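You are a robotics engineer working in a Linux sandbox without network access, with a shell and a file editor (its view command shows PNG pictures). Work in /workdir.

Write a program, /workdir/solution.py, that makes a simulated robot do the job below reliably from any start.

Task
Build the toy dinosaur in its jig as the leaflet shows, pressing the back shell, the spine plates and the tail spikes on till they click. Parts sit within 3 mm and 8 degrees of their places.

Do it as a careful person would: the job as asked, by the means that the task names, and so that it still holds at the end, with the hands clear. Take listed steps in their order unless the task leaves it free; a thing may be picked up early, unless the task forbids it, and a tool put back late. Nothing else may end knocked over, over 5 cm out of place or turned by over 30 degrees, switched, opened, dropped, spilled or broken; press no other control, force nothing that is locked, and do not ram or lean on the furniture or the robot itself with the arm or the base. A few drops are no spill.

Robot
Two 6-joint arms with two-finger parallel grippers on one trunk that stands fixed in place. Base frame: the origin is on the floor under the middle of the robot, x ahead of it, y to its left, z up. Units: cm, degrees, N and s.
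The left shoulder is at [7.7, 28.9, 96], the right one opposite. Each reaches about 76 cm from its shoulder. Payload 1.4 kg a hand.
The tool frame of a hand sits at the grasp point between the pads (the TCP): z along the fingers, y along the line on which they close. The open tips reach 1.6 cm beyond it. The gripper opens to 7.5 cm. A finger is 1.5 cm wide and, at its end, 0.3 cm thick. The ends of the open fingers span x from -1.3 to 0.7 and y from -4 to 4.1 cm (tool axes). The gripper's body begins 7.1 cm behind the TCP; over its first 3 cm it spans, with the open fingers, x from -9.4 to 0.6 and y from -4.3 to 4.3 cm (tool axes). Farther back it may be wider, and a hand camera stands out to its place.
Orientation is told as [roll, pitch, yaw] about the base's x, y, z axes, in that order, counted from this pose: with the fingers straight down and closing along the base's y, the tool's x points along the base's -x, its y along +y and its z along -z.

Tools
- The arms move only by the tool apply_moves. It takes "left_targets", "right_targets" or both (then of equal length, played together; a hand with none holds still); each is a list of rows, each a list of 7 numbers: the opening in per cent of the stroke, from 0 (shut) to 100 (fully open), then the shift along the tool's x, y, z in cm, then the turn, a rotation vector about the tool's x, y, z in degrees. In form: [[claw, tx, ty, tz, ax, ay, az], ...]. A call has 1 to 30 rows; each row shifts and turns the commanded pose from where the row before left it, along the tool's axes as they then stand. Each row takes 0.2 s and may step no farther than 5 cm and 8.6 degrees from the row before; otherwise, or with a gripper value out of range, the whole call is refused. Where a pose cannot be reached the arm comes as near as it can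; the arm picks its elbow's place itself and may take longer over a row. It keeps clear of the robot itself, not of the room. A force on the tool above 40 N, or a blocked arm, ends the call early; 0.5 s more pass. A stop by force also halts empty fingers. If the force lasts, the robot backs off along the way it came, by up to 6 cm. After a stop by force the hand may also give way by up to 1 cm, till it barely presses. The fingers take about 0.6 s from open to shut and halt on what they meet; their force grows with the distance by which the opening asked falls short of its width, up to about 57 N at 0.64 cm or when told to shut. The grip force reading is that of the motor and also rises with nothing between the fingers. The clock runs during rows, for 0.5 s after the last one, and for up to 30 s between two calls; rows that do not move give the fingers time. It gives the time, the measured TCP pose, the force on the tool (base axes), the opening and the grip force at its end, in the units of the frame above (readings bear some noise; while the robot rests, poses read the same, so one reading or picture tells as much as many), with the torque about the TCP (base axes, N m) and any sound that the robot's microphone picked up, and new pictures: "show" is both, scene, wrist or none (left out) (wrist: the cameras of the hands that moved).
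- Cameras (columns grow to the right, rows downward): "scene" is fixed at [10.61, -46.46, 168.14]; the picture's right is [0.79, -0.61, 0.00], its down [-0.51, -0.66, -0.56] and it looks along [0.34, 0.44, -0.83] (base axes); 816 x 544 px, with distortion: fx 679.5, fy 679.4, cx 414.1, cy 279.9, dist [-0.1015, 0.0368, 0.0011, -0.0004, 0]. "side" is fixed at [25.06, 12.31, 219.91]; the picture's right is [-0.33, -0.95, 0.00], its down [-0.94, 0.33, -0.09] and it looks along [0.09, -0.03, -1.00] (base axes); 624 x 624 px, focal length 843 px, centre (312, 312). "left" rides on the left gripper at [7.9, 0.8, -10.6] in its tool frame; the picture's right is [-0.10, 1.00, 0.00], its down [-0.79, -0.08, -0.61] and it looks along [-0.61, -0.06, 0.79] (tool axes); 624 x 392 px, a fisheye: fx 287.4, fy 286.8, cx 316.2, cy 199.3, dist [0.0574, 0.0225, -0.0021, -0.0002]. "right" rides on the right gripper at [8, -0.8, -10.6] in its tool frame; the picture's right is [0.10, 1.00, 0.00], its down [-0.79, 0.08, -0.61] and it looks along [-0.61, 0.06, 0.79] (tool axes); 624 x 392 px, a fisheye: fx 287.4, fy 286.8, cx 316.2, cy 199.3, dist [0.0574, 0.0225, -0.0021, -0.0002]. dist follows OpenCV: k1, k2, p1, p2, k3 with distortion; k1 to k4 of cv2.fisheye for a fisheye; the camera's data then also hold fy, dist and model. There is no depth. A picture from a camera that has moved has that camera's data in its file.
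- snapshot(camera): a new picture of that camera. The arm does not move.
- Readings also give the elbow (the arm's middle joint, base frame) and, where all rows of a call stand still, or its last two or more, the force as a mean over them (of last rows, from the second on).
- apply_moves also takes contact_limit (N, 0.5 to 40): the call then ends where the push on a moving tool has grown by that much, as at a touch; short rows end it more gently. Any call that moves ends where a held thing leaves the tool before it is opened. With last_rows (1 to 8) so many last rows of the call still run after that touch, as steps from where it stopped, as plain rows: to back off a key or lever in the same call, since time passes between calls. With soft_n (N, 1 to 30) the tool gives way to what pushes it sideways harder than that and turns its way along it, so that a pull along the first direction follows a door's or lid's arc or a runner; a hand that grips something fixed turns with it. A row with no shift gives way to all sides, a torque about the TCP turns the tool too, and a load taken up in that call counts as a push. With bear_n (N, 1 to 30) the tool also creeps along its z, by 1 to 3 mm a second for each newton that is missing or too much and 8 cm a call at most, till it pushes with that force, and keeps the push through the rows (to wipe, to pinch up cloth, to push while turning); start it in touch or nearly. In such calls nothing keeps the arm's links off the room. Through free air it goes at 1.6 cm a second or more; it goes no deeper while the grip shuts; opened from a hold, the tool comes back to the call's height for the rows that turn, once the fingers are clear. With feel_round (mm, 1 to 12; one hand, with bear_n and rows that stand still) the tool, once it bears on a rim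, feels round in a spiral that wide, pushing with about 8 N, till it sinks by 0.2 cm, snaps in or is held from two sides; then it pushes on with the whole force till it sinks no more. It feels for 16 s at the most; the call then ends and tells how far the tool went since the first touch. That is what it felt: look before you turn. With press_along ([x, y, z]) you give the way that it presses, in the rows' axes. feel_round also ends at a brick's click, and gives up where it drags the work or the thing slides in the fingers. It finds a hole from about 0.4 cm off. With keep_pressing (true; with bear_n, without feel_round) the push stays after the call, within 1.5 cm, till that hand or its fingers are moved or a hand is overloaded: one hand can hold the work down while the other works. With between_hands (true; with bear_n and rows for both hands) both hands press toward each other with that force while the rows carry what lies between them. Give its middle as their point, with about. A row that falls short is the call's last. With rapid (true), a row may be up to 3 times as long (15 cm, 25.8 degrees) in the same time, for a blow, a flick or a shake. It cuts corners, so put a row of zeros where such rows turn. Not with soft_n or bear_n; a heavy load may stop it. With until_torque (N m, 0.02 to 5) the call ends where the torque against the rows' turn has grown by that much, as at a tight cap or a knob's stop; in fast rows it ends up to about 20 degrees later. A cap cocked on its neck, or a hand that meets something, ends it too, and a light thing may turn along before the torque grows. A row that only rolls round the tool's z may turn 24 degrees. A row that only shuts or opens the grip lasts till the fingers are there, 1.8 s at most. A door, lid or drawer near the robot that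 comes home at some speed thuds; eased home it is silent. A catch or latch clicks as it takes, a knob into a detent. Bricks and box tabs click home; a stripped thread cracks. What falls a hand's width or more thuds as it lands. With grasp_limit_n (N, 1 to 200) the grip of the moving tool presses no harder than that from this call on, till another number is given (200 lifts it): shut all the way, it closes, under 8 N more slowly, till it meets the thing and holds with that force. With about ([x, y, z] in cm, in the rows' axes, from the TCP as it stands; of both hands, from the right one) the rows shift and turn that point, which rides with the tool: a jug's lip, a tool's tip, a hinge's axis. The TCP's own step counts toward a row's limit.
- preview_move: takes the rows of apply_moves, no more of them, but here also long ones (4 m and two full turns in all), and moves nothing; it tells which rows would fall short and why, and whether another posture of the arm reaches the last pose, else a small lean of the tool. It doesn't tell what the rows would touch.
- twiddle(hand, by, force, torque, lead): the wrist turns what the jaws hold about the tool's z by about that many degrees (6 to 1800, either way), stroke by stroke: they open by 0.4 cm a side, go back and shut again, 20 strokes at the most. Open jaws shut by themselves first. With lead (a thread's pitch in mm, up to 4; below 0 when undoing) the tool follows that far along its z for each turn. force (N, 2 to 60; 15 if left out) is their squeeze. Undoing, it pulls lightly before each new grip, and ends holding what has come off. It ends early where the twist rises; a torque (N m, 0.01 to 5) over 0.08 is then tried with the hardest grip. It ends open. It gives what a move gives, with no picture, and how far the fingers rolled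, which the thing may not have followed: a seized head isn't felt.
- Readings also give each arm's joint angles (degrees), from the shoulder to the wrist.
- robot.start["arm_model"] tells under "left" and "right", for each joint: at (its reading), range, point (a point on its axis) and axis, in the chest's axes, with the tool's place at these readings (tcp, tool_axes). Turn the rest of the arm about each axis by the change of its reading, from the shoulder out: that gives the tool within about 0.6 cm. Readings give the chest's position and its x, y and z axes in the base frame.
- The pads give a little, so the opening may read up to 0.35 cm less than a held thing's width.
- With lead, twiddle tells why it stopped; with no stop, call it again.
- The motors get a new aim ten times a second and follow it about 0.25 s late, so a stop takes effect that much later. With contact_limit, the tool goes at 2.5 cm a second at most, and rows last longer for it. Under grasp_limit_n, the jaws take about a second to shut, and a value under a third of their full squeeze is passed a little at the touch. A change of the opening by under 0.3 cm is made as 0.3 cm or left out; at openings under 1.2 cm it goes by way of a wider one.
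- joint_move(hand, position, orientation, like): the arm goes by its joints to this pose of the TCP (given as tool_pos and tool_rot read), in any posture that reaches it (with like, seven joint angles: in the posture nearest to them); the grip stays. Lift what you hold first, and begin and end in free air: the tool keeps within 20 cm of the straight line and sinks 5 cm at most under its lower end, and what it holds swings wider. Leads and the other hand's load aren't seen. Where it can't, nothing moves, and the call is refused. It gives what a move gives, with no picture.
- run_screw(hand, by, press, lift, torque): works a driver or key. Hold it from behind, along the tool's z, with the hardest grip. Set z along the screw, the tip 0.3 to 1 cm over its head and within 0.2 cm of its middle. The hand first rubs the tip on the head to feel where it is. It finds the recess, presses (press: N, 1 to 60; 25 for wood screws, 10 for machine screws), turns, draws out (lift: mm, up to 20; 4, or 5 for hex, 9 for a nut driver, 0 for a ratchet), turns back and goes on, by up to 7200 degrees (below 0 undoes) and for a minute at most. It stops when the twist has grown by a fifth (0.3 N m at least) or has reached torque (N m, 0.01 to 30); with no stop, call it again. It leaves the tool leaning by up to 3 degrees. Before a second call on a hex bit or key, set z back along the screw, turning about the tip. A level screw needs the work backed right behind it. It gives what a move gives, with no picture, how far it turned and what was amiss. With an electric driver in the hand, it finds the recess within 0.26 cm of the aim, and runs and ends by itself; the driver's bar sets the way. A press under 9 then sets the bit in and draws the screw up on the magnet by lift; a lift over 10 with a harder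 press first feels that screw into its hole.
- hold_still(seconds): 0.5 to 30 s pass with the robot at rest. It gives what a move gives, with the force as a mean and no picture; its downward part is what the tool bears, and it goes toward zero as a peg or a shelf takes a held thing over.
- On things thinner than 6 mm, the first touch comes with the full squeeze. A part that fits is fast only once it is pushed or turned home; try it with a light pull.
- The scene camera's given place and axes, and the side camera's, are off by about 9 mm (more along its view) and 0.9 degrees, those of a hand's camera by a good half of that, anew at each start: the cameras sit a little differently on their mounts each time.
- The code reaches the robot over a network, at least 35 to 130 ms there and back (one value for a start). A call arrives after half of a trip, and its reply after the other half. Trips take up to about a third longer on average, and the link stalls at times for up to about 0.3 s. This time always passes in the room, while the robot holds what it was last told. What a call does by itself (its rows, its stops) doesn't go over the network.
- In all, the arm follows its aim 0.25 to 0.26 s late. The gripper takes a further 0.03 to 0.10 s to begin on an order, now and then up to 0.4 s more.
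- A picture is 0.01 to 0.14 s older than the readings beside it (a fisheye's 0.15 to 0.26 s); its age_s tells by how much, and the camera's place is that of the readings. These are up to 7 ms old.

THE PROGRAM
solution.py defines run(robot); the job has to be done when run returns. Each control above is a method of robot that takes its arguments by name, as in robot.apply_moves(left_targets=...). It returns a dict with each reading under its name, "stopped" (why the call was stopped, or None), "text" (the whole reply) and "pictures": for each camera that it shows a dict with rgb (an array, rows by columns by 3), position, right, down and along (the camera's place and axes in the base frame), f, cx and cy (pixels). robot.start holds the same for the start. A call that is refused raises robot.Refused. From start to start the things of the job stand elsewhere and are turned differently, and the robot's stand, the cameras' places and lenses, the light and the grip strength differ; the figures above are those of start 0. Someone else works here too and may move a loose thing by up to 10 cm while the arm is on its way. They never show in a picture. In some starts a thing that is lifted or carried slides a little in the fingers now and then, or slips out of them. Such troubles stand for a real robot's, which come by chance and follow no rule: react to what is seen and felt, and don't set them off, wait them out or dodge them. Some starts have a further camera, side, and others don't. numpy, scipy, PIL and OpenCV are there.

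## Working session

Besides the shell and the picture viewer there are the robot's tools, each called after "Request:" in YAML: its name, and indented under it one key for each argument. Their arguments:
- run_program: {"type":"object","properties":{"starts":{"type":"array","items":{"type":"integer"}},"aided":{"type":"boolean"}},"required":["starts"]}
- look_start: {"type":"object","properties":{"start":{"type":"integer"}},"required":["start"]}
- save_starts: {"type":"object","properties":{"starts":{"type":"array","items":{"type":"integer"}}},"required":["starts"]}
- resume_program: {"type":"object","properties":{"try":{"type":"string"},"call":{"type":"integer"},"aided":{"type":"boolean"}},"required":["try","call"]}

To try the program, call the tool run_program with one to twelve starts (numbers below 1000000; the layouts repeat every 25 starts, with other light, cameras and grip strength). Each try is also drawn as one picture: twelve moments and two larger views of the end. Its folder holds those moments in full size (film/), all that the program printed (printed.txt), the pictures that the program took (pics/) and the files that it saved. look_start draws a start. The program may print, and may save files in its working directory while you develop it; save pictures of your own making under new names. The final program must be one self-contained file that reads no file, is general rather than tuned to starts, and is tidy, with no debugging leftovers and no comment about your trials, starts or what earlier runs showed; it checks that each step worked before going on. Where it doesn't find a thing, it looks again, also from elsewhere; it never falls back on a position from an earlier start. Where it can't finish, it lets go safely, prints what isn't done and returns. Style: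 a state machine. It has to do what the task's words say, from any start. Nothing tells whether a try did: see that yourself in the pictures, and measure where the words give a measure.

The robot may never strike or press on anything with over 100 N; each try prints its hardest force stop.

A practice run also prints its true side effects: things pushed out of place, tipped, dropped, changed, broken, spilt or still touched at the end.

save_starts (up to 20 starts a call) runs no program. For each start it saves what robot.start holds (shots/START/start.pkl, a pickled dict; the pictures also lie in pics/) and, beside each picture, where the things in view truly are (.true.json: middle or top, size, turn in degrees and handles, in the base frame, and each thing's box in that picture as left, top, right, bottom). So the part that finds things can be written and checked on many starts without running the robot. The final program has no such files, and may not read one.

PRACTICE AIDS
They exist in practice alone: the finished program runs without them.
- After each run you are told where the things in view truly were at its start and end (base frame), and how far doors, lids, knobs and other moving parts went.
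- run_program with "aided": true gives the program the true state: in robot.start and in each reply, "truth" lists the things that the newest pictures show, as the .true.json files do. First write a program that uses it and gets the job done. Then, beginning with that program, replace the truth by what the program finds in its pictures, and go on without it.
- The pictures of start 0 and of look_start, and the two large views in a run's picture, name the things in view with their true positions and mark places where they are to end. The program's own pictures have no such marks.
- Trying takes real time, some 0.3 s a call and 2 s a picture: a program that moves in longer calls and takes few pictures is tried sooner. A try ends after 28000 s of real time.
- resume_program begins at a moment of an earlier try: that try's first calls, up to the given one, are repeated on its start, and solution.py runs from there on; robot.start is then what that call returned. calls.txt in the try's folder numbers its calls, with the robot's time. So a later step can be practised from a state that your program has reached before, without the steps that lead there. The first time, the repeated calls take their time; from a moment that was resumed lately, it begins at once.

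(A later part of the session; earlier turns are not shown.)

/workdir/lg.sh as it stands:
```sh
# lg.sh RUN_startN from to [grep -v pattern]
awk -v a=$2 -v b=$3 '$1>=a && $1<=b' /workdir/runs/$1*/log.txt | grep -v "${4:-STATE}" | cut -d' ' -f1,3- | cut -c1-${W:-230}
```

Request:
run_program:
  starts: [97,98,99,100,101,102,103,104,105,106,107,108]
  aided: false

```text
start 97: the program ran to its end; ended at 3019 s after 2457 calls; force stops 0; side effects: none; picture: runs/046_start97/film.png
truly, at the start (base frame, cm): belly shell middle [43.1, 54.8, 74.1], turned 56.0 degrees; dinosaur leg middle [70.4, 47.2, 74.8], turned -66.0 degrees; dinosaur leg middle [37.1, 44.5, 75.6], turned -29.0 degrees; dinosaur leg middle [32.1, 27.5, 75.6], turned -137.0 degrees; dinosaur leg middle [29.2, 21.7, 75.6], turned -161.0 degrees; dinosaur head middle [40.4, -28.2, 73.7], turned -41.0 degrees; dinosaur tail middle [32.7, 8.0, 74.1], turned 85.0 degrees; back shell middle [57.0, 43.4, 74.9], turned -93.0 degrees; small spine plate middle [51.0, -11.0, 74.6], turned -90.0 degrees; medium spine plate middle [51.0, -21.0, 74.9], turned -90.0 degrees; large spine plate middle [56.5, -11.0, 75.2], turned -90.0 degrees; medium spine plate middle [51.0, -6.0, 74.9], turned -90.0 degrees; small spine plate middle [56.5, -6.0, 74.6], turned -90.0 degrees; medium spine plate middle [56.5, -16.0, 74.9], turned -90.0 degrees; small spine plate middle [51.0, -16.0, 74.6], turned -90.0 degrees; small spine plate middle [56.5, -21.0, 74.6], turned -90.0 degrees
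truly, at the end (base frame, cm): belly shell middle [46.0, 19.7, 77.3], turned 90.0 degrees; dinosaur leg middle [49.3, 16.5, 76.6], turned -90.0 degrees; dinosaur leg middle [42.7, 16.6, 76.6], turned 90.0 degrees; dinosaur leg middle [42.7, 23.0, 76.6], turned 90.0 degrees; dinosaur leg middle [49.3, 22.9, 76.6], turned -90.0 degrees; dinosaur head middle [46.1, 30.1, 78.4], turned -90.0 degrees; dinosaur tail middle [46.1, 7.1, 78.3], turned -89.0 degrees; back shell middle [46.0, 19.7, 80.2], turned 90.0 degrees; small spine plate middle [46.0, 24.5, 82.5], turned -88.0 degrees; medium spine plate middle [46.0, 17.3, 83.2], turned -90.0 degrees; large spine plate middle [46.0, 19.7, 83.5], turned 91.0 degrees; medium spine plate middle [46.0, 22.1, 83.2], turned -88.0 degrees; small spine plate middle [46.1, 8.5, 79.8], turned -88.0 degrees; medium spine plate middle [46.0, 11.2, 80.5], turned -89.0 degrees; small spine plate middle [46.0, 14.9, 82.5], turned -88.0 degrees; small spine plate middle [46.0, 28.3, 80.3], turned -88.0 degrees
The dinosaur is built.
calls 2457 pics 309 sim 3019 cpu 511 wall 4126

start 98: the program ran to its end; ended at 2411 s after 1938 calls; force stops 0; side effects: none; picture: runs/046_start98/film.png
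truly, at the start (base frame, cm): belly shell middle [40.8, 37.0, 74.1], turned 104.0 degrees; dinosaur leg middle [30.5, 21.4, 75.6], turned -129.0 degrees; dinosaur leg middle [43.7, 23.8, 75.6], turned 84.0 degrees; dinosaur leg middle [25.6, 40.8, 75.6], turned -35.0 degrees; dinosaur leg middle [36.7, 49.6, 74.8], turned -17.0 degrees; dinosaur head middle [33.9, -38.8, 74.1], turned 51.0 degrees; dinosaur tail middle [32.0, -23.0, 74.1], turned 54.0 degrees; back shell middle [54.3, 27.2, 74.9], turned 89.0 degrees; small spine plate middle [46.0, -26.0, 74.6], turned -90.0 degrees; medium spine plate middle [46.0, -36.0, 74.9], turned -90.0 degrees; large spine plate middle [51.5, -26.0, 75.2], turned -90.0 degrees; medium spine plate middle [46.0, -21.0, 74.9], turned -90.0 degrees; small spine plate middle [51.5, -21.0, 74.6], turned -90.0 degrees; medium spine plate middle [51.5, -31.0, 74.9], turned -90.0 degrees; small spine plate middle [46.0, -31.0, 74.6], turned -90.0 degrees; small spine plate middle [51.5, -36.0, 74.6], turned -90.0 degrees
truly, at the end (base frame, cm): belly shell middle [41.1, 4.7, 77.3], turned 91.0 degrees; dinosaur leg middle [37.8, 1.5, 76.7], turned 89.0 degrees; dinosaur leg middle [37.7, 7.9, 76.6], turned 91.0 degrees; dinosaur leg middle [44.4, 7.9, 76.6], turned -89.0 degrees; dinosaur leg middle [44.5, 1.5, 76.6], turned -90.0 degrees; dinosaur head middle [41.1, 15.1, 78.4], turned -90.0 degrees; dinosaur tail middle [41.2, -8.0, 78.3], turned -90.0 degrees; back shell middle [41.1, 4.7, 80.2], turned -89.0 degrees; small spine plate middle [41.0, 9.5, 82.5], turned 93.0 degrees; medium spine plate middle [41.1, 2.3, 83.2], turned -90.0 degrees; large spine plate middle [41.1, 4.7, 83.5], turned 91.0 degrees; medium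 spine plate middle [41.1, 7.1, 83.2], turned -89.0 degrees; small spine plate middle [41.1, 13.3, 80.3], turned -90.0 degrees; medium spine plate middle [41.2, -3.8, 80.5], turned 91.0 degrees; small spine plate middle [41.1, -0.1, 82.5], turned -88.0 degrees; small spine plate middle [41.2, -6.6, 79.8], turned 92.0 degrees
The dinosaur is built.
calls 1938 pics 251 sim 2411 cpu 330 wall 3246

start 99: the program ran to its end; ended at 3225 s after 2730 calls; force stops 0; side effects: none; picture: runs/046_start99/film.png
truly, at the start (base frame, cm): belly shell middle [36.5, 34.5, 74.1], turned -86.0 degrees; dinosaur leg middle [30.0, 38.2, 75.6], turned 15.0 degrees; dinosaur leg middle [21.1, 30.4, 75.6], turned 43.0 degrees; dinosaur leg middle [21.1, 39.8, 75.6], turned 141.0 degrees; dinosaur leg middle [45.5, 40.1, 75.6], turned 117.0 degrees; dinosaur head middle [25.7, -34.0, 74.1], turned -50.0 degrees; dinosaur tail middle [45.8, -1.5, 74.1], turned 101.0 degrees; back shell middle [28.8, 51.9, 74.2], turned 91.0 degrees; small spine plate middle [41.0, -21.0, 74.6], turned -90.0 degrees; medium spine plate middle [41.0, -31.0, 74.9], turned -90.0 degrees; large spine plate middle [46.5, -21.0, 75.2], turned -90.0 degrees; medium spine plate middle [41.0, -16.0, 74.9], turned -90.0 degrees; small spine plate middle [46.5, -16.0, 74.6], turned -90.0 degrees; medium spine plate middle [46.5, -26.0, 74.9], turned -90.0 degrees; small spine plate middle [41.0, -26.0, 74.6], turned -90.0 degrees; small spine plate middle [46.5, -31.0, 74.6], turned -90.0 degrees
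truly, at the end (base frame, cm): belly shell middle [36.1, 9.9, 77.3], turned -90.0 degrees; dinosaur leg middle [32.8, 13.0, 76.6], turned 92.0 degrees; dinosaur leg middle [39.5, 6.6, 76.6], turned -91.0 degrees; dinosaur leg middle [32.8, 6.6, 76.6], turned 92.0 degrees; dinosaur leg middle [39.4, 13.0, 76.7], turned -91.0 degrees; dinosaur head middle [36.2, 20.3, 78.4], turned -90.0 degrees; dinosaur tail middle [36.2, -2.8, 78.3], turned -89.0 degrees; back shell middle [36.1, 9.9, 80.2], turned -90.0 degrees; small spine plate middle [36.1, 5.1, 82.5], turned -91.0 degrees; medium spine plate middle [36.1, 7.5, 83.2], turned -90.0 degrees; large spine plate middle [36.1, 9.9, 83.5], turned -89.0 degrees; medium spine plate middle [36.1, 12.3, 83.2], turned -90.0 degrees; small spine plate middle [36.2, 18.4, 80.3], turned -90.0 degrees; medium spine plate middle [36.1, 1.3, 80.5], turned 91.0 degrees; small spine plate middle [36.1, 14.7, 82.5], turned 90.0 degrees; small spine plate middle [36.2, -1.4, 79.8], turned 93.0 degrees
The dinosaur is built.
calls 2730 pics 338 sim 3225 cpu 326 wall 4038

start 100: the program ran to its end; ended at 2457 s after 1966 calls; force stops 0; side effects: none; picture: runs/046_start100/film.png
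truly, at the start (base frame, cm): belly shell middle [30.1, 30.9, 74.1], turned 82.0 degrees; dinosaur leg middle [44.2, 46.8, 73.2], turned 5.0 degrees; dinosaur leg middle [58.8, 10.1, 75.6], turned 141.0 degrees; dinosaur leg middle [39.6, 50.3, 74.8], turned 179.0 degrees; dinosaur leg middle [36.7, 39.4, 75.6], turned -6.0 degrees; dinosaur head middle [34.6, -19.3, 74.1], turned 8.0 degrees; dinosaur tail middle [34.8, -8.2, 74.1], turned -87.0 degrees; back shell middle [47.3, 32.4, 74.9], turned -178.0 degrees; small spine plate middle [51.0, -26.0, 74.6], turned -90.0 degrees; medium spine plate middle [51.0, -36.0, 74.9], turned -90.0 degrees; large spine plate middle [56.5, -26.0, 75.2], turned -90.0 degrees; medium spine plate middle [51.0, -21.0, 74.9], turned -90.0 degrees; small spine plate middle [56.5, -21.0, 74.6], turned -90.0 degrees; medium spine plate middle [56.5, -31.0, 74.9], turned -90.0 degrees; small spine plate middle [51.0, -31.0, 74.6], turned -90.0 degrees; small spine plate middle [56.5, -36.0, 74.6], turned -90.0 degrees
truly, at the end (base frame, cm): belly shell middle [46.1, 4.7, 77.3], turned 90.0 degrees; dinosaur leg middle [49.4, 1.5, 76.7], turned -90.0 degrees; dinosaur leg middle [42.8, 1.4, 76.6], turned 91.0 degrees; dinosaur leg middle [50.1, 7.9, 76.6], turned 100.0 degrees; dinosaur leg middle [42.8, 7.8, 76.7], turned 92.0 degrees; dinosaur head middle [46.1, 15.1, 78.4], turned -90.0 degrees; dinosaur tail middle [46.2, -7.8, 78.3], turned -90.0 degrees; back shell middle [46.1, 4.7, 80.2], turned 91.0 degrees; small spine plate middle [46.1, -0.1, 82.5], turned 89.0 degrees; medium spine plate middle [46.1, 7.1, 83.2], turned 90.0 degrees; large spine plate middle [46.1, 4.7, 83.5], turned -89.0 degrees; medium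 spine plate middle [46.1, 2.3, 83.2], turned -89.0 degrees; small spine plate middle [46.1, 13.2, 80.3], turned 88.0 degrees; medium spine plate middle [46.2, -3.7, 80.5], turned 92.0 degrees; small spine plate middle [46.0, 9.5, 82.5], turned 91.0 degrees; small spine plate middle [46.2, -6.4, 79.8], turned 91.0 degrees
The dinosaur is built.
calls 1966 pics 259 sim 2457 cpu 400 wall 3411

start 101: the program ran to its end; ended at 2281 s after 1778 calls; force stops 0; side effects: none; picture: runs/046_start101/film.png
truly, at the start (base frame, cm): belly shell middle [32.0, 42.9, 74.1], turned 83.0 degrees; dinosaur leg middle [25.4, 45.1, 75.6], turned -37.0 degrees; dinosaur leg middle [40.0, 49.5, 74.8], turned -57.0 degrees; dinosaur leg middle [28.0, 22.4, 75.6], turned 172.0 degrees; dinosaur leg middle [54.6, 19.5, 75.6], turned -122.0 degrees; dinosaur head middle [28.9, -22.4, 74.1], turned -100.0 degrees; dinosaur tail middle [24.0, 0.7, 74.1], turned -80.0 degrees; back shell middle [59.6, 40.3, 74.2], turned 48.0 degrees; small spine plate middle [46.0, -21.0, 74.6], turned -90.0 degrees; medium spine plate middle [46.0, -31.0, 74.9], turned -90.0 degrees; large spine plate middle [51.5, -21.0, 75.2], turned -90.0 degrees; medium spine plate middle [46.0, -16.0, 74.9], turned -90.0 degrees; small spine plate middle [51.5, -16.0, 74.6], turned -90.0 degrees; medium spine plate middle [51.5, -26.0, 74.9], turned -90.0 degrees; small spine plate middle [46.0, -26.0, 74.6], turned -90.0 degrees; small spine plate middle [51.5, -31.0, 74.6], turned -90.0 degrees
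truly, at the end (base frame, cm): belly shell middle [41.0, 9.8, 77.3], turned -89.0 degrees; dinosaur leg middle [44.3, 12.9, 76.7], turned -91.0 degrees; dinosaur leg middle [44.4, 6.5, 76.7], turned -90.0 degrees; dinosaur leg middle [37.7, 12.9, 76.6], turned 90.0 degrees; dinosaur leg middle [37.7, 6.5, 76.6], turned 90.0 degrees; dinosaur head middle [41.1, 20.1, 78.4], turned -91.0 degrees; dinosaur tail middle [41.2, -2.8, 78.3], turned -90.0 degrees; back shell middle [41.0, 9.8, 80.2], turned 91.0 degrees; small spine plate middle [41.0, 14.6, 82.5], turned -87.0 degrees; medium spine plate middle [41.0, 12.2, 83.2], turned 90.0 degrees; large spine plate middle [41.0, 9.8, 83.5], turned -90.0 degrees; medium spine plate middle [41.1, 7.4, 83.2], turned -90.0 degrees; small spine plate middle [41.1, 18.3, 80.3], turned -91.0 degrees; medium spine plate middle [41.2, 1.4, 80.5], turned 92.0 degrees; small spine plate middle [41.1, 5.0, 82.5], turned -88.0 degrees; small spine plate middle [41.2, -1.3, 79.8], turned 90.0 degrees
The dinosaur is built.
calls 1778 pics 230 sim 2281 cpu 310 wall 2927

start 102: the program ran to its end; ended at 3697 s after 3084 calls; force stops 0; side effects: none; picture: runs/046_start102/film.png
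truly, at the start (base frame, cm): belly shell middle [51.5, 29.5, 74.1], turned -86.0 degrees; dinosaur leg middle [42.8, 44.5, 74.8], turned 8.0 degrees; dinosaur leg middle [38.2, 19.9, 75.6], turned -146.0 degrees; dinosaur leg middle [62.0, 8.2, 75.6], turned 126.0 degrees; dinosaur leg middle [48.1, 39.8, 75.6], turned 137.0 degrees; dinosaur head middle [42.5, -39.8, 74.1], turned -170.0 degrees; dinosaur tail middle [39.8, -8.2, 74.1], turned -87.0 degrees; back shell middle [63.3, 40.3, 74.9], turned -111.0 degrees; small spine plate middle [56.0, -26.0, 74.6], turned -90.0 degrees; medium spine plate middle [56.0, -36.0, 74.9], turned -90.0 degrees; large spine plate middle [61.5, -26.0, 75.2], turned -90.0 degrees; medium spine plate middle [56.0, -21.0, 74.9], turned -90.0 degrees; small spine plate middle [61.5, -21.0, 74.6], turned -90.0 degrees; medium spine plate middle [61.5, -31.0, 74.9], turned -90.0 degrees; small spine plate middle [56.0, -31.0, 74.6], turned -90.0 degrees; small spine plate middle [61.5, -36.0, 74.6], turned -90.0 degrees
truly, at the end (base frame, cm): belly shell middle [51.0, 4.8, 77.3], turned 91.0 degrees; dinosaur leg middle [54.3, 8.0, 76.7], turned -91.0 degrees; dinosaur leg middle [47.7, 1.5, 76.6], turned 94.0 degrees; dinosaur leg middle [54.4, 1.6, 76.7], turned -90.0 degrees; dinosaur leg middle [47.7, 8.0, 76.6], turned 92.0 degrees; dinosaur head middle [51.0, 15.2, 78.4], turned -90.0 degrees; dinosaur tail middle [51.1, -7.8, 78.3], turned -90.0 degrees; back shell middle [51.0, 4.8, 80.2], turned 91.0 degrees; small spine plate middle [51.0, 9.6, 82.5], turned -89.0 degrees; medium spine plate middle [51.0, 7.2, 83.2], turned 89.0 degrees; large spine plate middle [51.0, 4.8, 83.5], turned -92.0 degrees; medium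 spine plate middle [51.1, 2.4, 83.2], turned -90.0 degrees; small spine plate middle [51.1, -6.3, 79.8], turned -89.0 degrees; medium spine plate middle [51.0, -3.6, 80.5], turned 91.0 degrees; small spine plate middle [51.1, 0.0, 82.5], turned 91.0 degrees; small spine plate middle [51.0, 13.4, 80.3], turned -87.0 degrees
The dinosaur is built.
calls 3084 pics 415 sim 3697 cpu 447 wall 4695

start 103: the program ran to its end; ended at 2093 s after 1784 calls; force stops 1, the hardest at 40 N; side effects: none; picture: runs/046_start103/film.png
truly, at the start (base frame, cm): belly shell middle [34.7, 48.7, 74.1], turned -12.0 degrees; dinosaur leg middle [19.1, 48.3, 75.6], turned 48.0 degrees; dinosaur leg middle [47.1, 30.0, 75.6], turned -151.0 degrees; dinosaur leg middle [32.4, 36.2, 75.6], turned -23.0 degrees; dinosaur leg middle [22.9, 27.4, 75.6], turned 101.0 degrees; dinosaur head middle [49.5, -5.3, 74.1], turned 87.0 degrees; dinosaur tail middle [24.8, 1.8, 74.1], turned -87.0 degrees; back shell middle [52.7, 45.4, 74.5], turned -21.0 degrees; small spine plate middle [41.0, -16.0, 74.6], turned -90.0 degrees; medium spine plate middle [41.0, -26.0, 74.9], turned -90.0 degrees; large spine plate middle [46.5, -16.0, 75.2], turned -90.0 degrees; medium spine plate middle [41.0, -11.0, 74.9], turned -90.0 degrees; small spine plate middle [46.5, -11.0, 74.6], turned -90.0 degrees; medium spine plate middle [46.5, -21.0, 74.9], turned -90.0 degrees; small spine plate middle [41.0, -21.0, 74.6], turned -90.0 degrees; small spine plate middle [46.5, -26.0, 74.6], turned -90.0 degrees
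truly, at the end (base frame, cm): belly shell middle [36.1, 14.9, 77.3], turned -90.0 degrees; dinosaur leg middle [39.4, 11.6, 76.7], turned -92.0 degrees; dinosaur leg middle [32.7, 17.9, 76.7], turned 95.0 degrees; dinosaur leg middle [39.4, 17.9, 76.7], turned -93.0 degrees; dinosaur leg middle [32.7, 11.6, 76.7], turned 94.0 degrees; dinosaur head middle [36.1, 25.2, 78.4], turned -90.0 degrees; dinosaur tail middle [36.0, 2.2, 78.3], turned -90.0 degrees; back shell middle [36.1, 14.9, 80.2], turned -90.0 degrees; small spine plate middle [36.0, 19.7, 82.5], turned -90.0 degrees; medium spine plate middle [36.1, 12.5, 83.2], turned 92.0 degrees; large spine plate middle [36.1, 14.9, 83.5], turned -89.0 degrees; medium spine plate middle [36.1, 17.3, 83.2], turned -91.0 degrees; small spine plate middle [36.1, 23.4, 80.3], turned -90.0 degrees; medium spine plate middle [36.0, 6.3, 80.5], turned 91.0 degrees; small spine plate middle [36.1, 10.1, 82.5], turned -88.0 degrees; small spine plate middle [36.0, 3.6, 79.8], turned 90.0 degrees
The dinosaur is built.
calls 1784 pics 233 sim 2093 cpu 264 wall 2778

start 104: the program ran to its end; ended at 2306 s after 1837 calls; force stops 0; side effects: none; picture: runs/046_start104/film.png
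truly, at the start (base frame, cm): belly shell middle [29.8, 60.3, 73.3], turned -175.0 degrees; dinosaur leg middle [37.7, 38.6, 75.6], turned -168.0 degrees; dinosaur leg middle [26.9, 19.7, 75.6], turned -103.0 degrees; dinosaur leg middle [27.4, 37.1, 75.6], turned 76.0 degrees; dinosaur leg middle [51.2, 30.9, 75.6], turned -7.0 degrees; dinosaur head middle [48.9, -35.0, 73.7], turned 78.0 degrees; dinosaur tail middle [53.1, 5.5, 74.1], turned -102.0 degrees; back shell middle [55.3, 44.8, 74.9], turned -121.0 degrees; small spine plate middle [46.0, -16.0, 74.6], turned -90.0 degrees; medium spine plate middle [46.0, -26.0, 74.9], turned -90.0 degrees; large spine plate middle [51.5, -16.0, 75.2], turned -90.0 degrees; medium spine plate middle [46.0, -11.0, 74.9], turned -90.0 degrees; small spine plate middle [51.5, -11.0, 74.6], turned -90.0 degrees; medium spine plate middle [51.5, -21.0, 74.9], turned -90.0 degrees; small spine plate middle [46.0, -21.0, 74.6], turned -90.0 degrees; small spine plate middle [51.5, -26.0, 74.6], turned -90.0 degrees
truly, at the end (base frame, cm): belly shell middle [41.0, 14.8, 77.3], turned 91.0 degrees; dinosaur leg middle [37.7, 17.9, 76.6], turned 91.0 degrees; dinosaur leg middle [37.7, 11.5, 76.6], turned 90.0 degrees; dinosaur leg middle [44.4, 11.6, 76.6], turned -90.0 degrees; dinosaur leg middle [44.3, 17.9, 76.7], turned -91.0 degrees; dinosaur head middle [41.0, 25.1, 78.4], turned -90.0 degrees; dinosaur tail middle [41.2, 2.2, 78.3], turned -90.0 degrees; back shell middle [41.0, 14.8, 80.2], turned 90.0 degrees; small spine plate middle [41.1, 19.6, 82.5], turned -89.0 degrees; medium spine plate middle [41.0, 12.4, 83.2], turned 90.0 degrees; large spine plate middle [41.0, 14.8, 83.5], turned -90.0 degrees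; medium spine plate middle [41.1, 17.2, 83.2], turned -89.0 degrees; small spine plate middle [41.0, 23.3, 80.3], turned -89.0 degrees; medium spine plate middle [41.2, 6.4, 80.5], turned 91.0 degrees; small spine plate middle [41.2, 3.7, 79.8], turned 92.0 degrees; small spine plate middle [41.0, 10.0, 82.5], turned 89.0 degrees
The dinosaur is built.
calls 1837 pics 238 sim 2306 cpu 341 wall 2998

start 105: the program ran to its end; ended at 2534 s after 2148 calls; force stops 1, the hardest at 40 N; side effects: none; picture: runs/046_start105/film.png
truly, at the start (base frame, cm): belly shell middle [46.5, 34.5, 74.1], turned -86.0 degrees; dinosaur leg middle [29.6, 33.2, 75.6], turned 78.0 degrees; dinosaur leg middle [29.9, 53.5, 74.8], turned -74.0 degrees; dinosaur leg middle [35.6, 22.8, 75.6], turned -151.0 degrees; dinosaur leg middle [60.0, 18.6, 75.6], turned -16.0 degrees; dinosaur head middle [33.1, -21.6, 74.1], turned 178.0 degrees; dinosaur tail middle [34.8, -3.2, 74.1], turned -87.0 degrees; back shell middle [62.9, 42.0, 74.5], turned 120.0 degrees; small spine plate middle [51.0, -21.0, 74.6], turned -90.0 degrees; medium spine plate middle [51.0, -31.0, 74.9], turned -90.0 degrees; large spine plate middle [56.5, -21.0, 75.2], turned -90.0 degrees; medium spine plate middle [51.0, -16.0, 74.9], turned -90.0 degrees; small spine plate middle [56.5, -16.0, 74.6], turned -90.0 degrees; medium spine plate middle [56.5, -26.0, 74.9], turned -90.0 degrees; small spine plate middle [51.0, -26.0, 74.6], turned -90.0 degrees; small spine plate middle [56.5, -31.0, 74.6], turned -90.0 degrees
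truly, at the end (base frame, cm): belly shell middle [46.0, 9.7, 77.3], turned -90.0 degrees; dinosaur leg middle [42.7, 12.9, 76.6], turned 90.0 degrees; dinosaur leg middle [49.3, 12.9, 76.7], turned -88.0 degrees; dinosaur leg middle [42.7, 6.5, 76.7], turned 90.0 degrees; dinosaur leg middle [49.3, 6.5, 76.7], turned -89.0 degrees; dinosaur head middle [46.0, 20.1, 78.4], turned -90.0 degrees; dinosaur tail middle [46.1, -2.9, 78.3], turned -89.0 degrees; back shell middle [46.0, 9.7, 80.2], turned 89.0 degrees; small spine plate middle [46.1, 14.5, 82.5], turned -90.0 degrees; medium spine plate middle [46.0, 7.3, 83.2], turned 88.0 degrees; large spine plate middle [46.0, 9.7, 83.5], turned -90.0 degrees; medium spine plate middle [46.0, 12.1, 83.2], turned -91.0 degrees; small spine plate middle [46.0, 18.3, 80.3], turned -91.0 degrees; medium spine plate middle [46.0, 1.2, 80.5], turned 92.0 degrees; small spine plate middle [46.0, 4.9, 82.5], turned 92.0 degrees; small spine plate middle [46.0, -1.5, 79.8], turned 92.0 degrees
The dinosaur is built.
calls 2148 pics 277 sim 2534 cpu 375 wall 3542

start 106: the program ran to its end; ended at 2412 s after 1923 calls; force stops 1, the hardest at 40 N; side effects: none; picture: runs/046_start106/film.png
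truly, at the start (base frame, cm): belly shell middle [34.7, 12.3, 74.1], turned 92.0 degrees; dinosaur leg middle [29.0, 36.1, 75.6], turned 131.0 degrees; dinosaur leg middle [33.0, 22.7, 75.6], turned -58.0 degrees; dinosaur leg middle [41.7, 44.6, 74.8], turned 44.0 degrees; dinosaur leg middle [43.0, 24.3, 75.6], turned -103.0 degrees; dinosaur head middle [54.3, -45.6, 73.7], turned 99.0 degrees; dinosaur tail middle [36.0, -9.8, 74.1], turned -102.0 degrees; back shell middle [60.4, 37.7, 74.9], turned 113.0 degrees; small spine plate middle [51.0, -26.0, 74.6], turned -90.0 degrees; medium spine plate middle [51.0, -36.0, 74.9], turned -90.0 degrees; large spine plate middle [56.5, -26.0, 75.2], turned -90.0 degrees; medium spine plate middle [51.0, -21.0, 74.9], turned -90.0 degrees; small spine plate middle [56.5, -21.0, 74.6], turned -90.0 degrees; medium spine plate middle [56.5, -31.0, 74.9], turned -90.0 degrees; small spine plate middle [51.0, -31.0, 74.6], turned -90.0 degrees; small spine plate middle [56.5, -36.0, 74.6], turned -90.0 degrees
truly, at the end (base frame, cm): belly shell middle [46.0, 4.9, 77.3], turned 90.0 degrees; dinosaur leg middle [42.7, 1.6, 76.6], turned 90.0 degrees; dinosaur leg middle [49.4, 1.7, 76.7], turned -90.0 degrees; dinosaur leg middle [42.7, 8.1, 76.6], turned 89.0 degrees; dinosaur leg middle [49.3, 8.0, 76.6], turned -90.0 degrees; dinosaur head middle [46.0, 15.3, 78.4], turned -91.0 degrees; dinosaur tail middle [46.2, -7.7, 78.3], turned -90.0 degrees; back shell middle [46.0, 4.9, 80.2], turned 90.0 degrees; small spine plate middle [46.0, 9.7, 82.5], turned -91.0 degrees; medium spine plate middle [46.0, 7.3, 83.2], turned 91.0 degrees; large spine plate middle [46.0, 4.9, 83.5], turned -90.0 degrees; medium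 spine plate middle [46.1, 2.5, 83.2], turned -89.0 degrees; small spine plate middle [46.0, 13.4, 80.3], turned 89.0 degrees; medium spine plate middle [46.2, -3.6, 80.5], turned 91.0 degrees; small spine plate middle [46.1, 0.1, 82.5], turned -87.0 degrees; small spine plate middle [46.2, -6.3, 79.8], turned -90.0 degrees
The dinosaur is built.
calls 1923 pics 257 sim 2412 cpu 316 wall 3174

start 107: the program ran to its end; ended at 2677 s after 2164 calls; force stops 0; side effects: none; picture: runs/046_start107/film.png
truly, at the start (base frame, cm): belly shell middle [51.5, 39.5, 74.1], turned -86.0 degrees; dinosaur leg middle [40.9, 43.9, 75.6], turned -9.0 degrees; dinosaur leg middle [40.6, 23.0, 75.6], turned 129.0 degrees; dinosaur leg middle [34.5, 47.1, 75.6], turned 27.0 degrees; dinosaur leg middle [37.9, 33.8, 75.6], turned 2.0 degrees; dinosaur head middle [44.7, -32.1, 73.9], turned 92.0 degrees; dinosaur tail middle [37.3, 1.5, 74.1], turned -129.0 degrees; back shell middle [61.5, 46.6, 74.9], turned -96.0 degrees; small spine plate middle [56.0, -16.0, 74.6], turned -90.0 degrees; medium spine plate middle [56.0, -26.0, 74.9], turned -90.0 degrees; large spine plate middle [61.5, -16.0, 75.2], turned -90.0 degrees; medium spine plate middle [56.0, -11.0, 74.9], turned -90.0 degrees; small spine plate middle [61.5, -11.0, 74.6], turned -90.0 degrees; medium spine plate middle [61.5, -21.0, 74.9], turned -90.0 degrees; small spine plate middle [56.0, -21.0, 74.6], turned -90.0 degrees; small spine plate middle [61.5, -26.0, 74.6], turned -90.0 degrees
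truly, at the end (base frame, cm): belly shell middle [51.0, 14.8, 77.3], turned -90.0 degrees; dinosaur leg middle [54.3, 11.5, 76.7], turned -92.0 degrees; dinosaur leg middle [47.7, 11.5, 76.7], turned 91.0 degrees; dinosaur leg middle [47.7, 17.9, 76.7], turned 91.0 degrees; dinosaur leg middle [54.3, 17.9, 76.7], turned -91.0 degrees; dinosaur head middle [51.2, 25.2, 78.4], turned -91.0 degrees; dinosaur tail middle [50.9, 2.1, 78.3], turned -90.0 degrees; back shell middle [51.0, 14.8, 80.2], turned -91.0 degrees; small spine plate middle [50.9, 10.0, 82.5], turned -90.0 degrees; medium spine plate middle [51.0, 17.2, 83.2], turned -92.0 degrees; large spine plate middle [51.0, 14.8, 83.5], turned -92.0 degrees; medium spine plate middle [51.0, 12.4, 83.2], turned -91.0 degrees; small spine plate middle [50.9, 3.6, 79.8], turned -87.0 degrees; medium spine plate middle [50.9, 6.2, 80.5], turned -90.0 degrees; small spine plate middle [51.0, 19.6, 82.5], turned -92.0 degrees; small spine plate middle [51.1, 23.3, 80.3], turned -91.0 degrees
The dinosaur is built.
calls 2164 pics 288 sim 2677 cpu 336 wall 3553

start 108: the program ran to its end; ended at 3567 s after 2897 calls; force stops 0; side effects: none; picture: runs/046_start108/film.png
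truly, at the start (base frame, cm): belly shell middle [44.2, 39.4, 74.1], turned 97.0 degrees; dinosaur leg middle [35.7, 31.9, 75.6], turned -112.0 degrees; dinosaur leg middle [38.0, 21.9, 75.6], turned -46.0 degrees; dinosaur leg middle [36.4, 53.0, 75.6], turned -120.0 degrees; dinosaur leg middle [44.9, 56.7, 73.1], turned -174.0 degrees; dinosaur head middle [34.6, -11.6, 74.1], turned 102.0 degrees; dinosaur tail middle [39.8, 1.8, 74.1], turned -87.0 degrees; back shell middle [69.9, 42.6, 74.2], turned -66.0 degrees; small spine plate middle [56.0, -16.0, 74.6], turned -90.0 degrees; medium spine plate middle [56.0, -26.0, 74.9], turned -90.0 degrees; large spine plate middle [61.5, -16.0, 75.2], turned -90.0 degrees; medium spine plate middle [56.0, -11.0, 74.9], turned -90.0 degrees; small spine plate middle [61.5, -11.0, 74.6], turned -90.0 degrees; medium spine plate middle [61.5, -21.0, 74.9], turned -90.0 degrees; small spine plate middle [56.0, -21.0, 74.6], turned -90.0 degrees; small spine plate middle [61.5, -26.0, 74.6], turned -90.0 degrees
truly, at the end (base frame, cm): belly shell middle [51.0, 14.9, 77.3], turned 90.0 degrees; dinosaur leg middle [47.7, 11.7, 76.6], turned 92.0 degrees; dinosaur leg middle [54.3, 18.1, 76.7], turned -89.0 degrees; dinosaur leg middle [47.7, 18.2, 76.7], turned 88.0 degrees; dinosaur leg middle [54.3, 11.7, 76.7], turned -90.0 degrees; dinosaur head middle [51.0, 25.3, 78.4], turned -89.0 degrees; dinosaur tail middle [51.0, 2.2, 78.3], turned -90.0 degrees; back shell middle [51.0, 14.9, 80.2], turned -90.0 degrees; small spine plate middle [51.0, 10.1, 82.5], turned -89.0 degrees; medium spine plate middle [51.0, 17.3, 83.2], turned -90.0 degrees; large spine plate middle [51.0, 14.9, 83.5], turned -91.0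 degrees; medium spine plate middle [51.0, 12.5, 83.2], turned -91.0 degrees; small spine plate middle [51.0, 23.5, 80.3], turned -89.0 degrees; medium spine plate middle [51.0, 6.4, 80.5], turned -90.0 degrees; small spine plate middle [51.0, 19.7, 82.5], turned 89.0 degrees; small spine plate middle [51.0, 3.7, 79.8], turned -89.0 degrees
The dinosaur is built.
calls 2897 pics 400 sim 3567 cpu 500 wall 4561
```

```bash
cd /workdir; W=200 bash lg.sh 046_start100 0 760 | grep -E "PLAN|MISHAP|INSPECT|found leg|seat |enter|EXAMINE|grasp \[|width" | cut -c1-200 | head -70; cat dev/fin.py
```

```text
51 found leg [-9.3 34.7  2.9] 0.95
51 found leg [-1.8 42.1  0.4] 0.91
51 found leg [-6.4 44.9  2.1] 0.86
51 found leg [12.8  5.4  2.9] 0.87
51 PLAN belly shell left cost 0.1 from [-15.9  26.2   1.2] to belly shell [0. 0. 0.]  [[0.0, -1.0, 0.0], [-0.13, 0.0, -0.99], [0.23, 0.0, 0.36]]
66   at grasp [-0.5 -0.2 -0.5|-0.1 0.1 0.0]
67   width 5.35 of 5.4 force 56.9
68   grasp [0.4 0.0 -0.5|-0.1 0.1 0.1] glimpse [-0.1 0.1 0.0|0.0 -0.1 -0.0]
91   enter -16,7,18 -0,-3,-4 > [1.5 -1.1 -0.5|0.2 -0.5 -0.1] -20 b-5 b-5 [1.5 -1.1 -0.5|0.2 -0.5 -0.1] 2.7
93   seat [0.9 -0.9 -0.0|0.3 -0.4 -0.1] axes [-0.  1. -0.]
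100 PLAN leg left cost 6.4 from [-9.3 34.7  2.9] to leg [0. 0. 0.]  [[0.0, -1.0, 0.0], [-0.13, 0.0, -0.99], [1.33, 0.0, 5.42]]
115   at grasp [-1.6 -0.3 0.1|-0.1 0.2 0.0]
116   width 2.44 of 2.58 force 56.9
117   grasp [0.3 0.3 0.3|-1.6 0.3 2.0] glimpse [-0.0 0.1 -0.0|-0.3 -0.2 -0.0]
151   enter -8,5,6 10,-3,-6 > [-1.3 0.1 -0.1|-0.4 0.1 -0.1] -36 b-1 b-1 [-1.3 0.1 -0.1|-0.4 0.1 -0.1] 4.6
153   seat [-0.8 0.2 3.0|-0.5 7.0 -0.6] axes [ 1.  0. -0.]
162 PLAN leg left cost 2.0 from [-6.4 44.9  2.1] to leg [0. 0. 0.]  [[0.0, 1.0, 0.0], [0.26, 0.0, -0.97], [0.93, 0.0, 5.39]]
178   at grasp [-1.1 -0.3 0.0|-0.2 0.3 0.9]
179   width 2.41 of 2.58 force 57.0
180   grasp [-0.1 0.3 -0.4|-0.3 0.2 1.5] glimpse [-0.6 0.1 -0.1|-0.4 3.3 0.2]
192   EXAMINE 2 0.51 [-4.5 -0.5 3.2|-0.6 4.7 2.1] [0.5  0.5  0.49 0.5  0.44 0.49 0.45 0.38 0.46]
192 MISHAP the leg has slid in the fingers 
197 REPLAN cost 7.1 to None [ 9.4 12.   0. ]
203   EXAMINE 2 0.53 [2.3 0.6 -0.4|1.2 -3.5 -1.1] [0.53 0.53 0.52 0.53 0.54 0.53 0.54 0.53 0.53]
222 PLAN leg left cost 3.0 from [10.  11.9  2.9] to leg [-0. -0. -0.]  [[0.0, 1.0, 0.0], [0.38, 0.0, -0.92], [0.81, 0.0, 5.35]]
239   at grasp [-0.5 -0.5 -0.2|0.0 -0.0 -0.3]
240   width 2.44 of 2.58 force 56.5
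241   grasp [-0.5 0.8 0.1|1.9 0.0 5.8] glimpse [-0.1 -0.2 -1.2|-0.3 3.2 0.2]
252   EXAMINE 2 0.42 [-1.6 -0.3 0.6|-0.1 2.2 0.3] [0.43 0.41 0.45 0.42 0.41 0.45 0.38 0.37 0.34]
279   enter 8,-2,5 5,-0,3 > [1.0 -0.4 0.2|-0.1 -0.5 0.0] -10 b2 b2 [1.0 -0.4 0.2|-0.1 -0.5 0.0] 3.0
281   seat [2.3 -0.8 0.7|-0.0 -0.7 -0.6] axes [ 1.   0.1 -0. ]
290 PLAN leg left cost 8.9 from [12.8  5.4  2.9] to None [10.5  4.3  0. ]  [[-1.0, 0.0, 0.0], [0.0, 0.5, -0.87], [0.51, -0.64, 5.51]]
306   at grasp [-0.9 -0.1 -0.1|-0.4 0.4 -0.2]
307   width 2.41 of 2.52 force 57.3
308   grasp [-0.9 0.5 0.1|-1.8 0.1 0.3] glimpse [0.2 -0.1 -0.4|-0.5 -0.1 -0.4]
332 PLAN leg left cost 3.0 from [10.1  3.9  2.8] to leg [0. 0. 0.]  [[0.0, -1.0, 0.0], [-0.5, 0.0, -0.87], [1.72, 0.0, 5.29]]
349   at grasp [-1.7 1.1 -0.6|1.1 0.3 -0.1]
350   width 2.48 of 2.58 force 57.0
351   grasp [-1.6 -0.8 -0.0|2.3 0.6 -2.7] glimpse [0.1 -0.2 -0.3|0.5 -0.6 -0.2]
363   EXAMINE 2 0.74 [0.2 -0.2 -0.5|0.2 0.4 0.7] [0.74 0.73 0.74 0.74 0.74 0.74 0.74 0.74 0.61]
391   enter -2,4,6 -6,8,-10 > [1.5 -1.1 -0.2|-0.4 0.3 0.0] -40 b-2 b-2 [1.5 -1.1 -0.2|-0.4 0.3 0.0] 5.6
393   seat [1.4 -0.1 0.2|-0.7 -0.0 -0.3] axes [ 1.  0. -0.]
402 PLAN leg left cost 15.9 from [-1.8 42.1  0.4] to None [-11.8  10.6   2. ]  [[0.0, 1.0, 0.0], [1.0, 0.0, 0.0], [-0.09, 0.0, 4.1]]
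418   at grasp [-0.6 -0.9 -0.3|0.2 0.1 0.0]
419   width 2.44 of 2.58 force 57.6
420   grasp [-0.2 0.2 -0.6|-0.1 0.1 0.9] glimpse [0.7 0.2 -2.3|0.9 2.4 0.2]
450 PLAN leg left cost 11.5 from [-12.9   8.1   1.2] to None [-10.8  -3.5   0. ]  [[0.0, 1.0, 0.0], [0.87, 0.0, -0.5], [-0.01, 0.0, 4.6]]
476   at grasp [-0.2 0.2 1.2|0.5 -0.1 0.1]
478   width 2.44 of 2.58 force 57.0
479   grasp [-0.8 0.1 1.0|-0.5 -0.6 0.3] glimpse [-0.1 -0.0 0.1|0.6 1.3 0.5]
508 PLAN leg left cost 3.1 from [-10.3  -4.1   2.9] to leg [ 0.  0. -0.]  [[0.0, 1.0, 0.0], [0.38, 0.0, -0.92], [0.81, 0.0, 5.35]]
523   at grasp [-0.9 1.0 -0.2|0.5 -0.1 -0.3]
524   width 2.41 of 2.58 force 57.1
525   grasp [-1.0 0.0 0.2|-0.7 -0.2 -0.6] glimpse [-0.0 0.1 0.0|-0.1 -0.0 0.1]
555   enter 3,15,8 14,-4,2 > [2.6 -1.4 10.3|-0.4 -0.5 0.1] -43 b101 b101 [2.0 -0.9 8.6|-0.3 -0.3 -0.1] 4.0
557   seat [-0.2 0.1 1.8|0.3 0.6 0.5] axes [ 1.  0. -0.]
566 PLAN head right cost 4.0 from [-11.4 -24.    1.3] to None [-10.5   3.5   0. ]  [[0.0, -1.0, 0.0], [0.0, 0.0, -1.0], [3.0, 0.0, 2.28]]
585   at grasp [-1.9 -0.3 0.0|-0.5 0.3 -0.1]
586   width 1.91 of 1.95 force 56.8
587   grasp [-2.1 0.0 0.2|-0.3 -0.2 0.3] glimpse [-0.3 0.0 0.6|-0.6 -0.5 -0.2]
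612 PLAN head left cost 0.0 from [-10.6  -0.    1.3] to head [0. 0. 0.]  [[0.0, 1.0, 0.0], [0.0, 0.0, -1.0], [2.8, 0.0, 2.28]]
628   at grasp [0.0 0.5 0.1|-0.2 0.5 -0.0]
629   width 1.82 of 1.95 force 57.1
630   grasp [-0.0 0.0 -0.1|-0.5 0.6 -0.2] glimpse [-0.0 0.1 0.0|0.1 0.0 0.0]
659   enter -0,4,17 -1,2,4 > [0.1 0.1 0.5|0.4 -0.2 0.0] -36 b5 b5 [0.1 0.1 0.5|0.4 -0.2 0.0] 3.4
661   seat [0.7 -0.1 1.9|0.3 -0.8 0.3] axes [ 0. -1. -0.]
668 PLAN tail right cost 0.1 from [-11.2 -13.    1.3] to tail [-0.  0.  0.]  [[0.0, -1.0, 0.0], [0.0, 0.0, -1.0], [3.1, 0.0, 2.08]]
687   at grasp [1.5 1.3 -0.2|0.6 -0.6 0.2]
688   width 2.08 of 2.1 force 56.8
689   grasp [1.5 0.6 -0.5|-0.5 0.5 1.4] glimpse [-0.1 0.4 0.2|-0.2 -0.1 0.0]
# fin.py RUN : last truth of each part relative to its ideal place (mm, deg)
from bt import *
for f in sorted(glob.glob('/workdir/runs/%s*/log.txt'%sys.argv[1])):
    run=f.split('/')[3]
    if 'is built' not in open(f.replace('log.txt','printed.txt')).read(): continue
    T=truths(run); ns=sorted(T)[-2:]; o=[run[-3:]]
    for step in make_steps()[:6]:
        for s in step:
            m=[m for n in ns if (m:=match(T[n],s.kind,s.ideal)) and length(m[0])<1.5]
            if not m: o.append(s.kind[:2]+'?'); continue
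            m=m[-1]; o.append('%s(%.0f,%.0f,%.0f%s%s)'%(s.kind[:2],*(-10*m[0]+0.01),' y%.0f'%m[1] if abs(m[1])>2.5 else '',' t%d'%m[3] if m[3]>2 else ''))
    print(*o)
```

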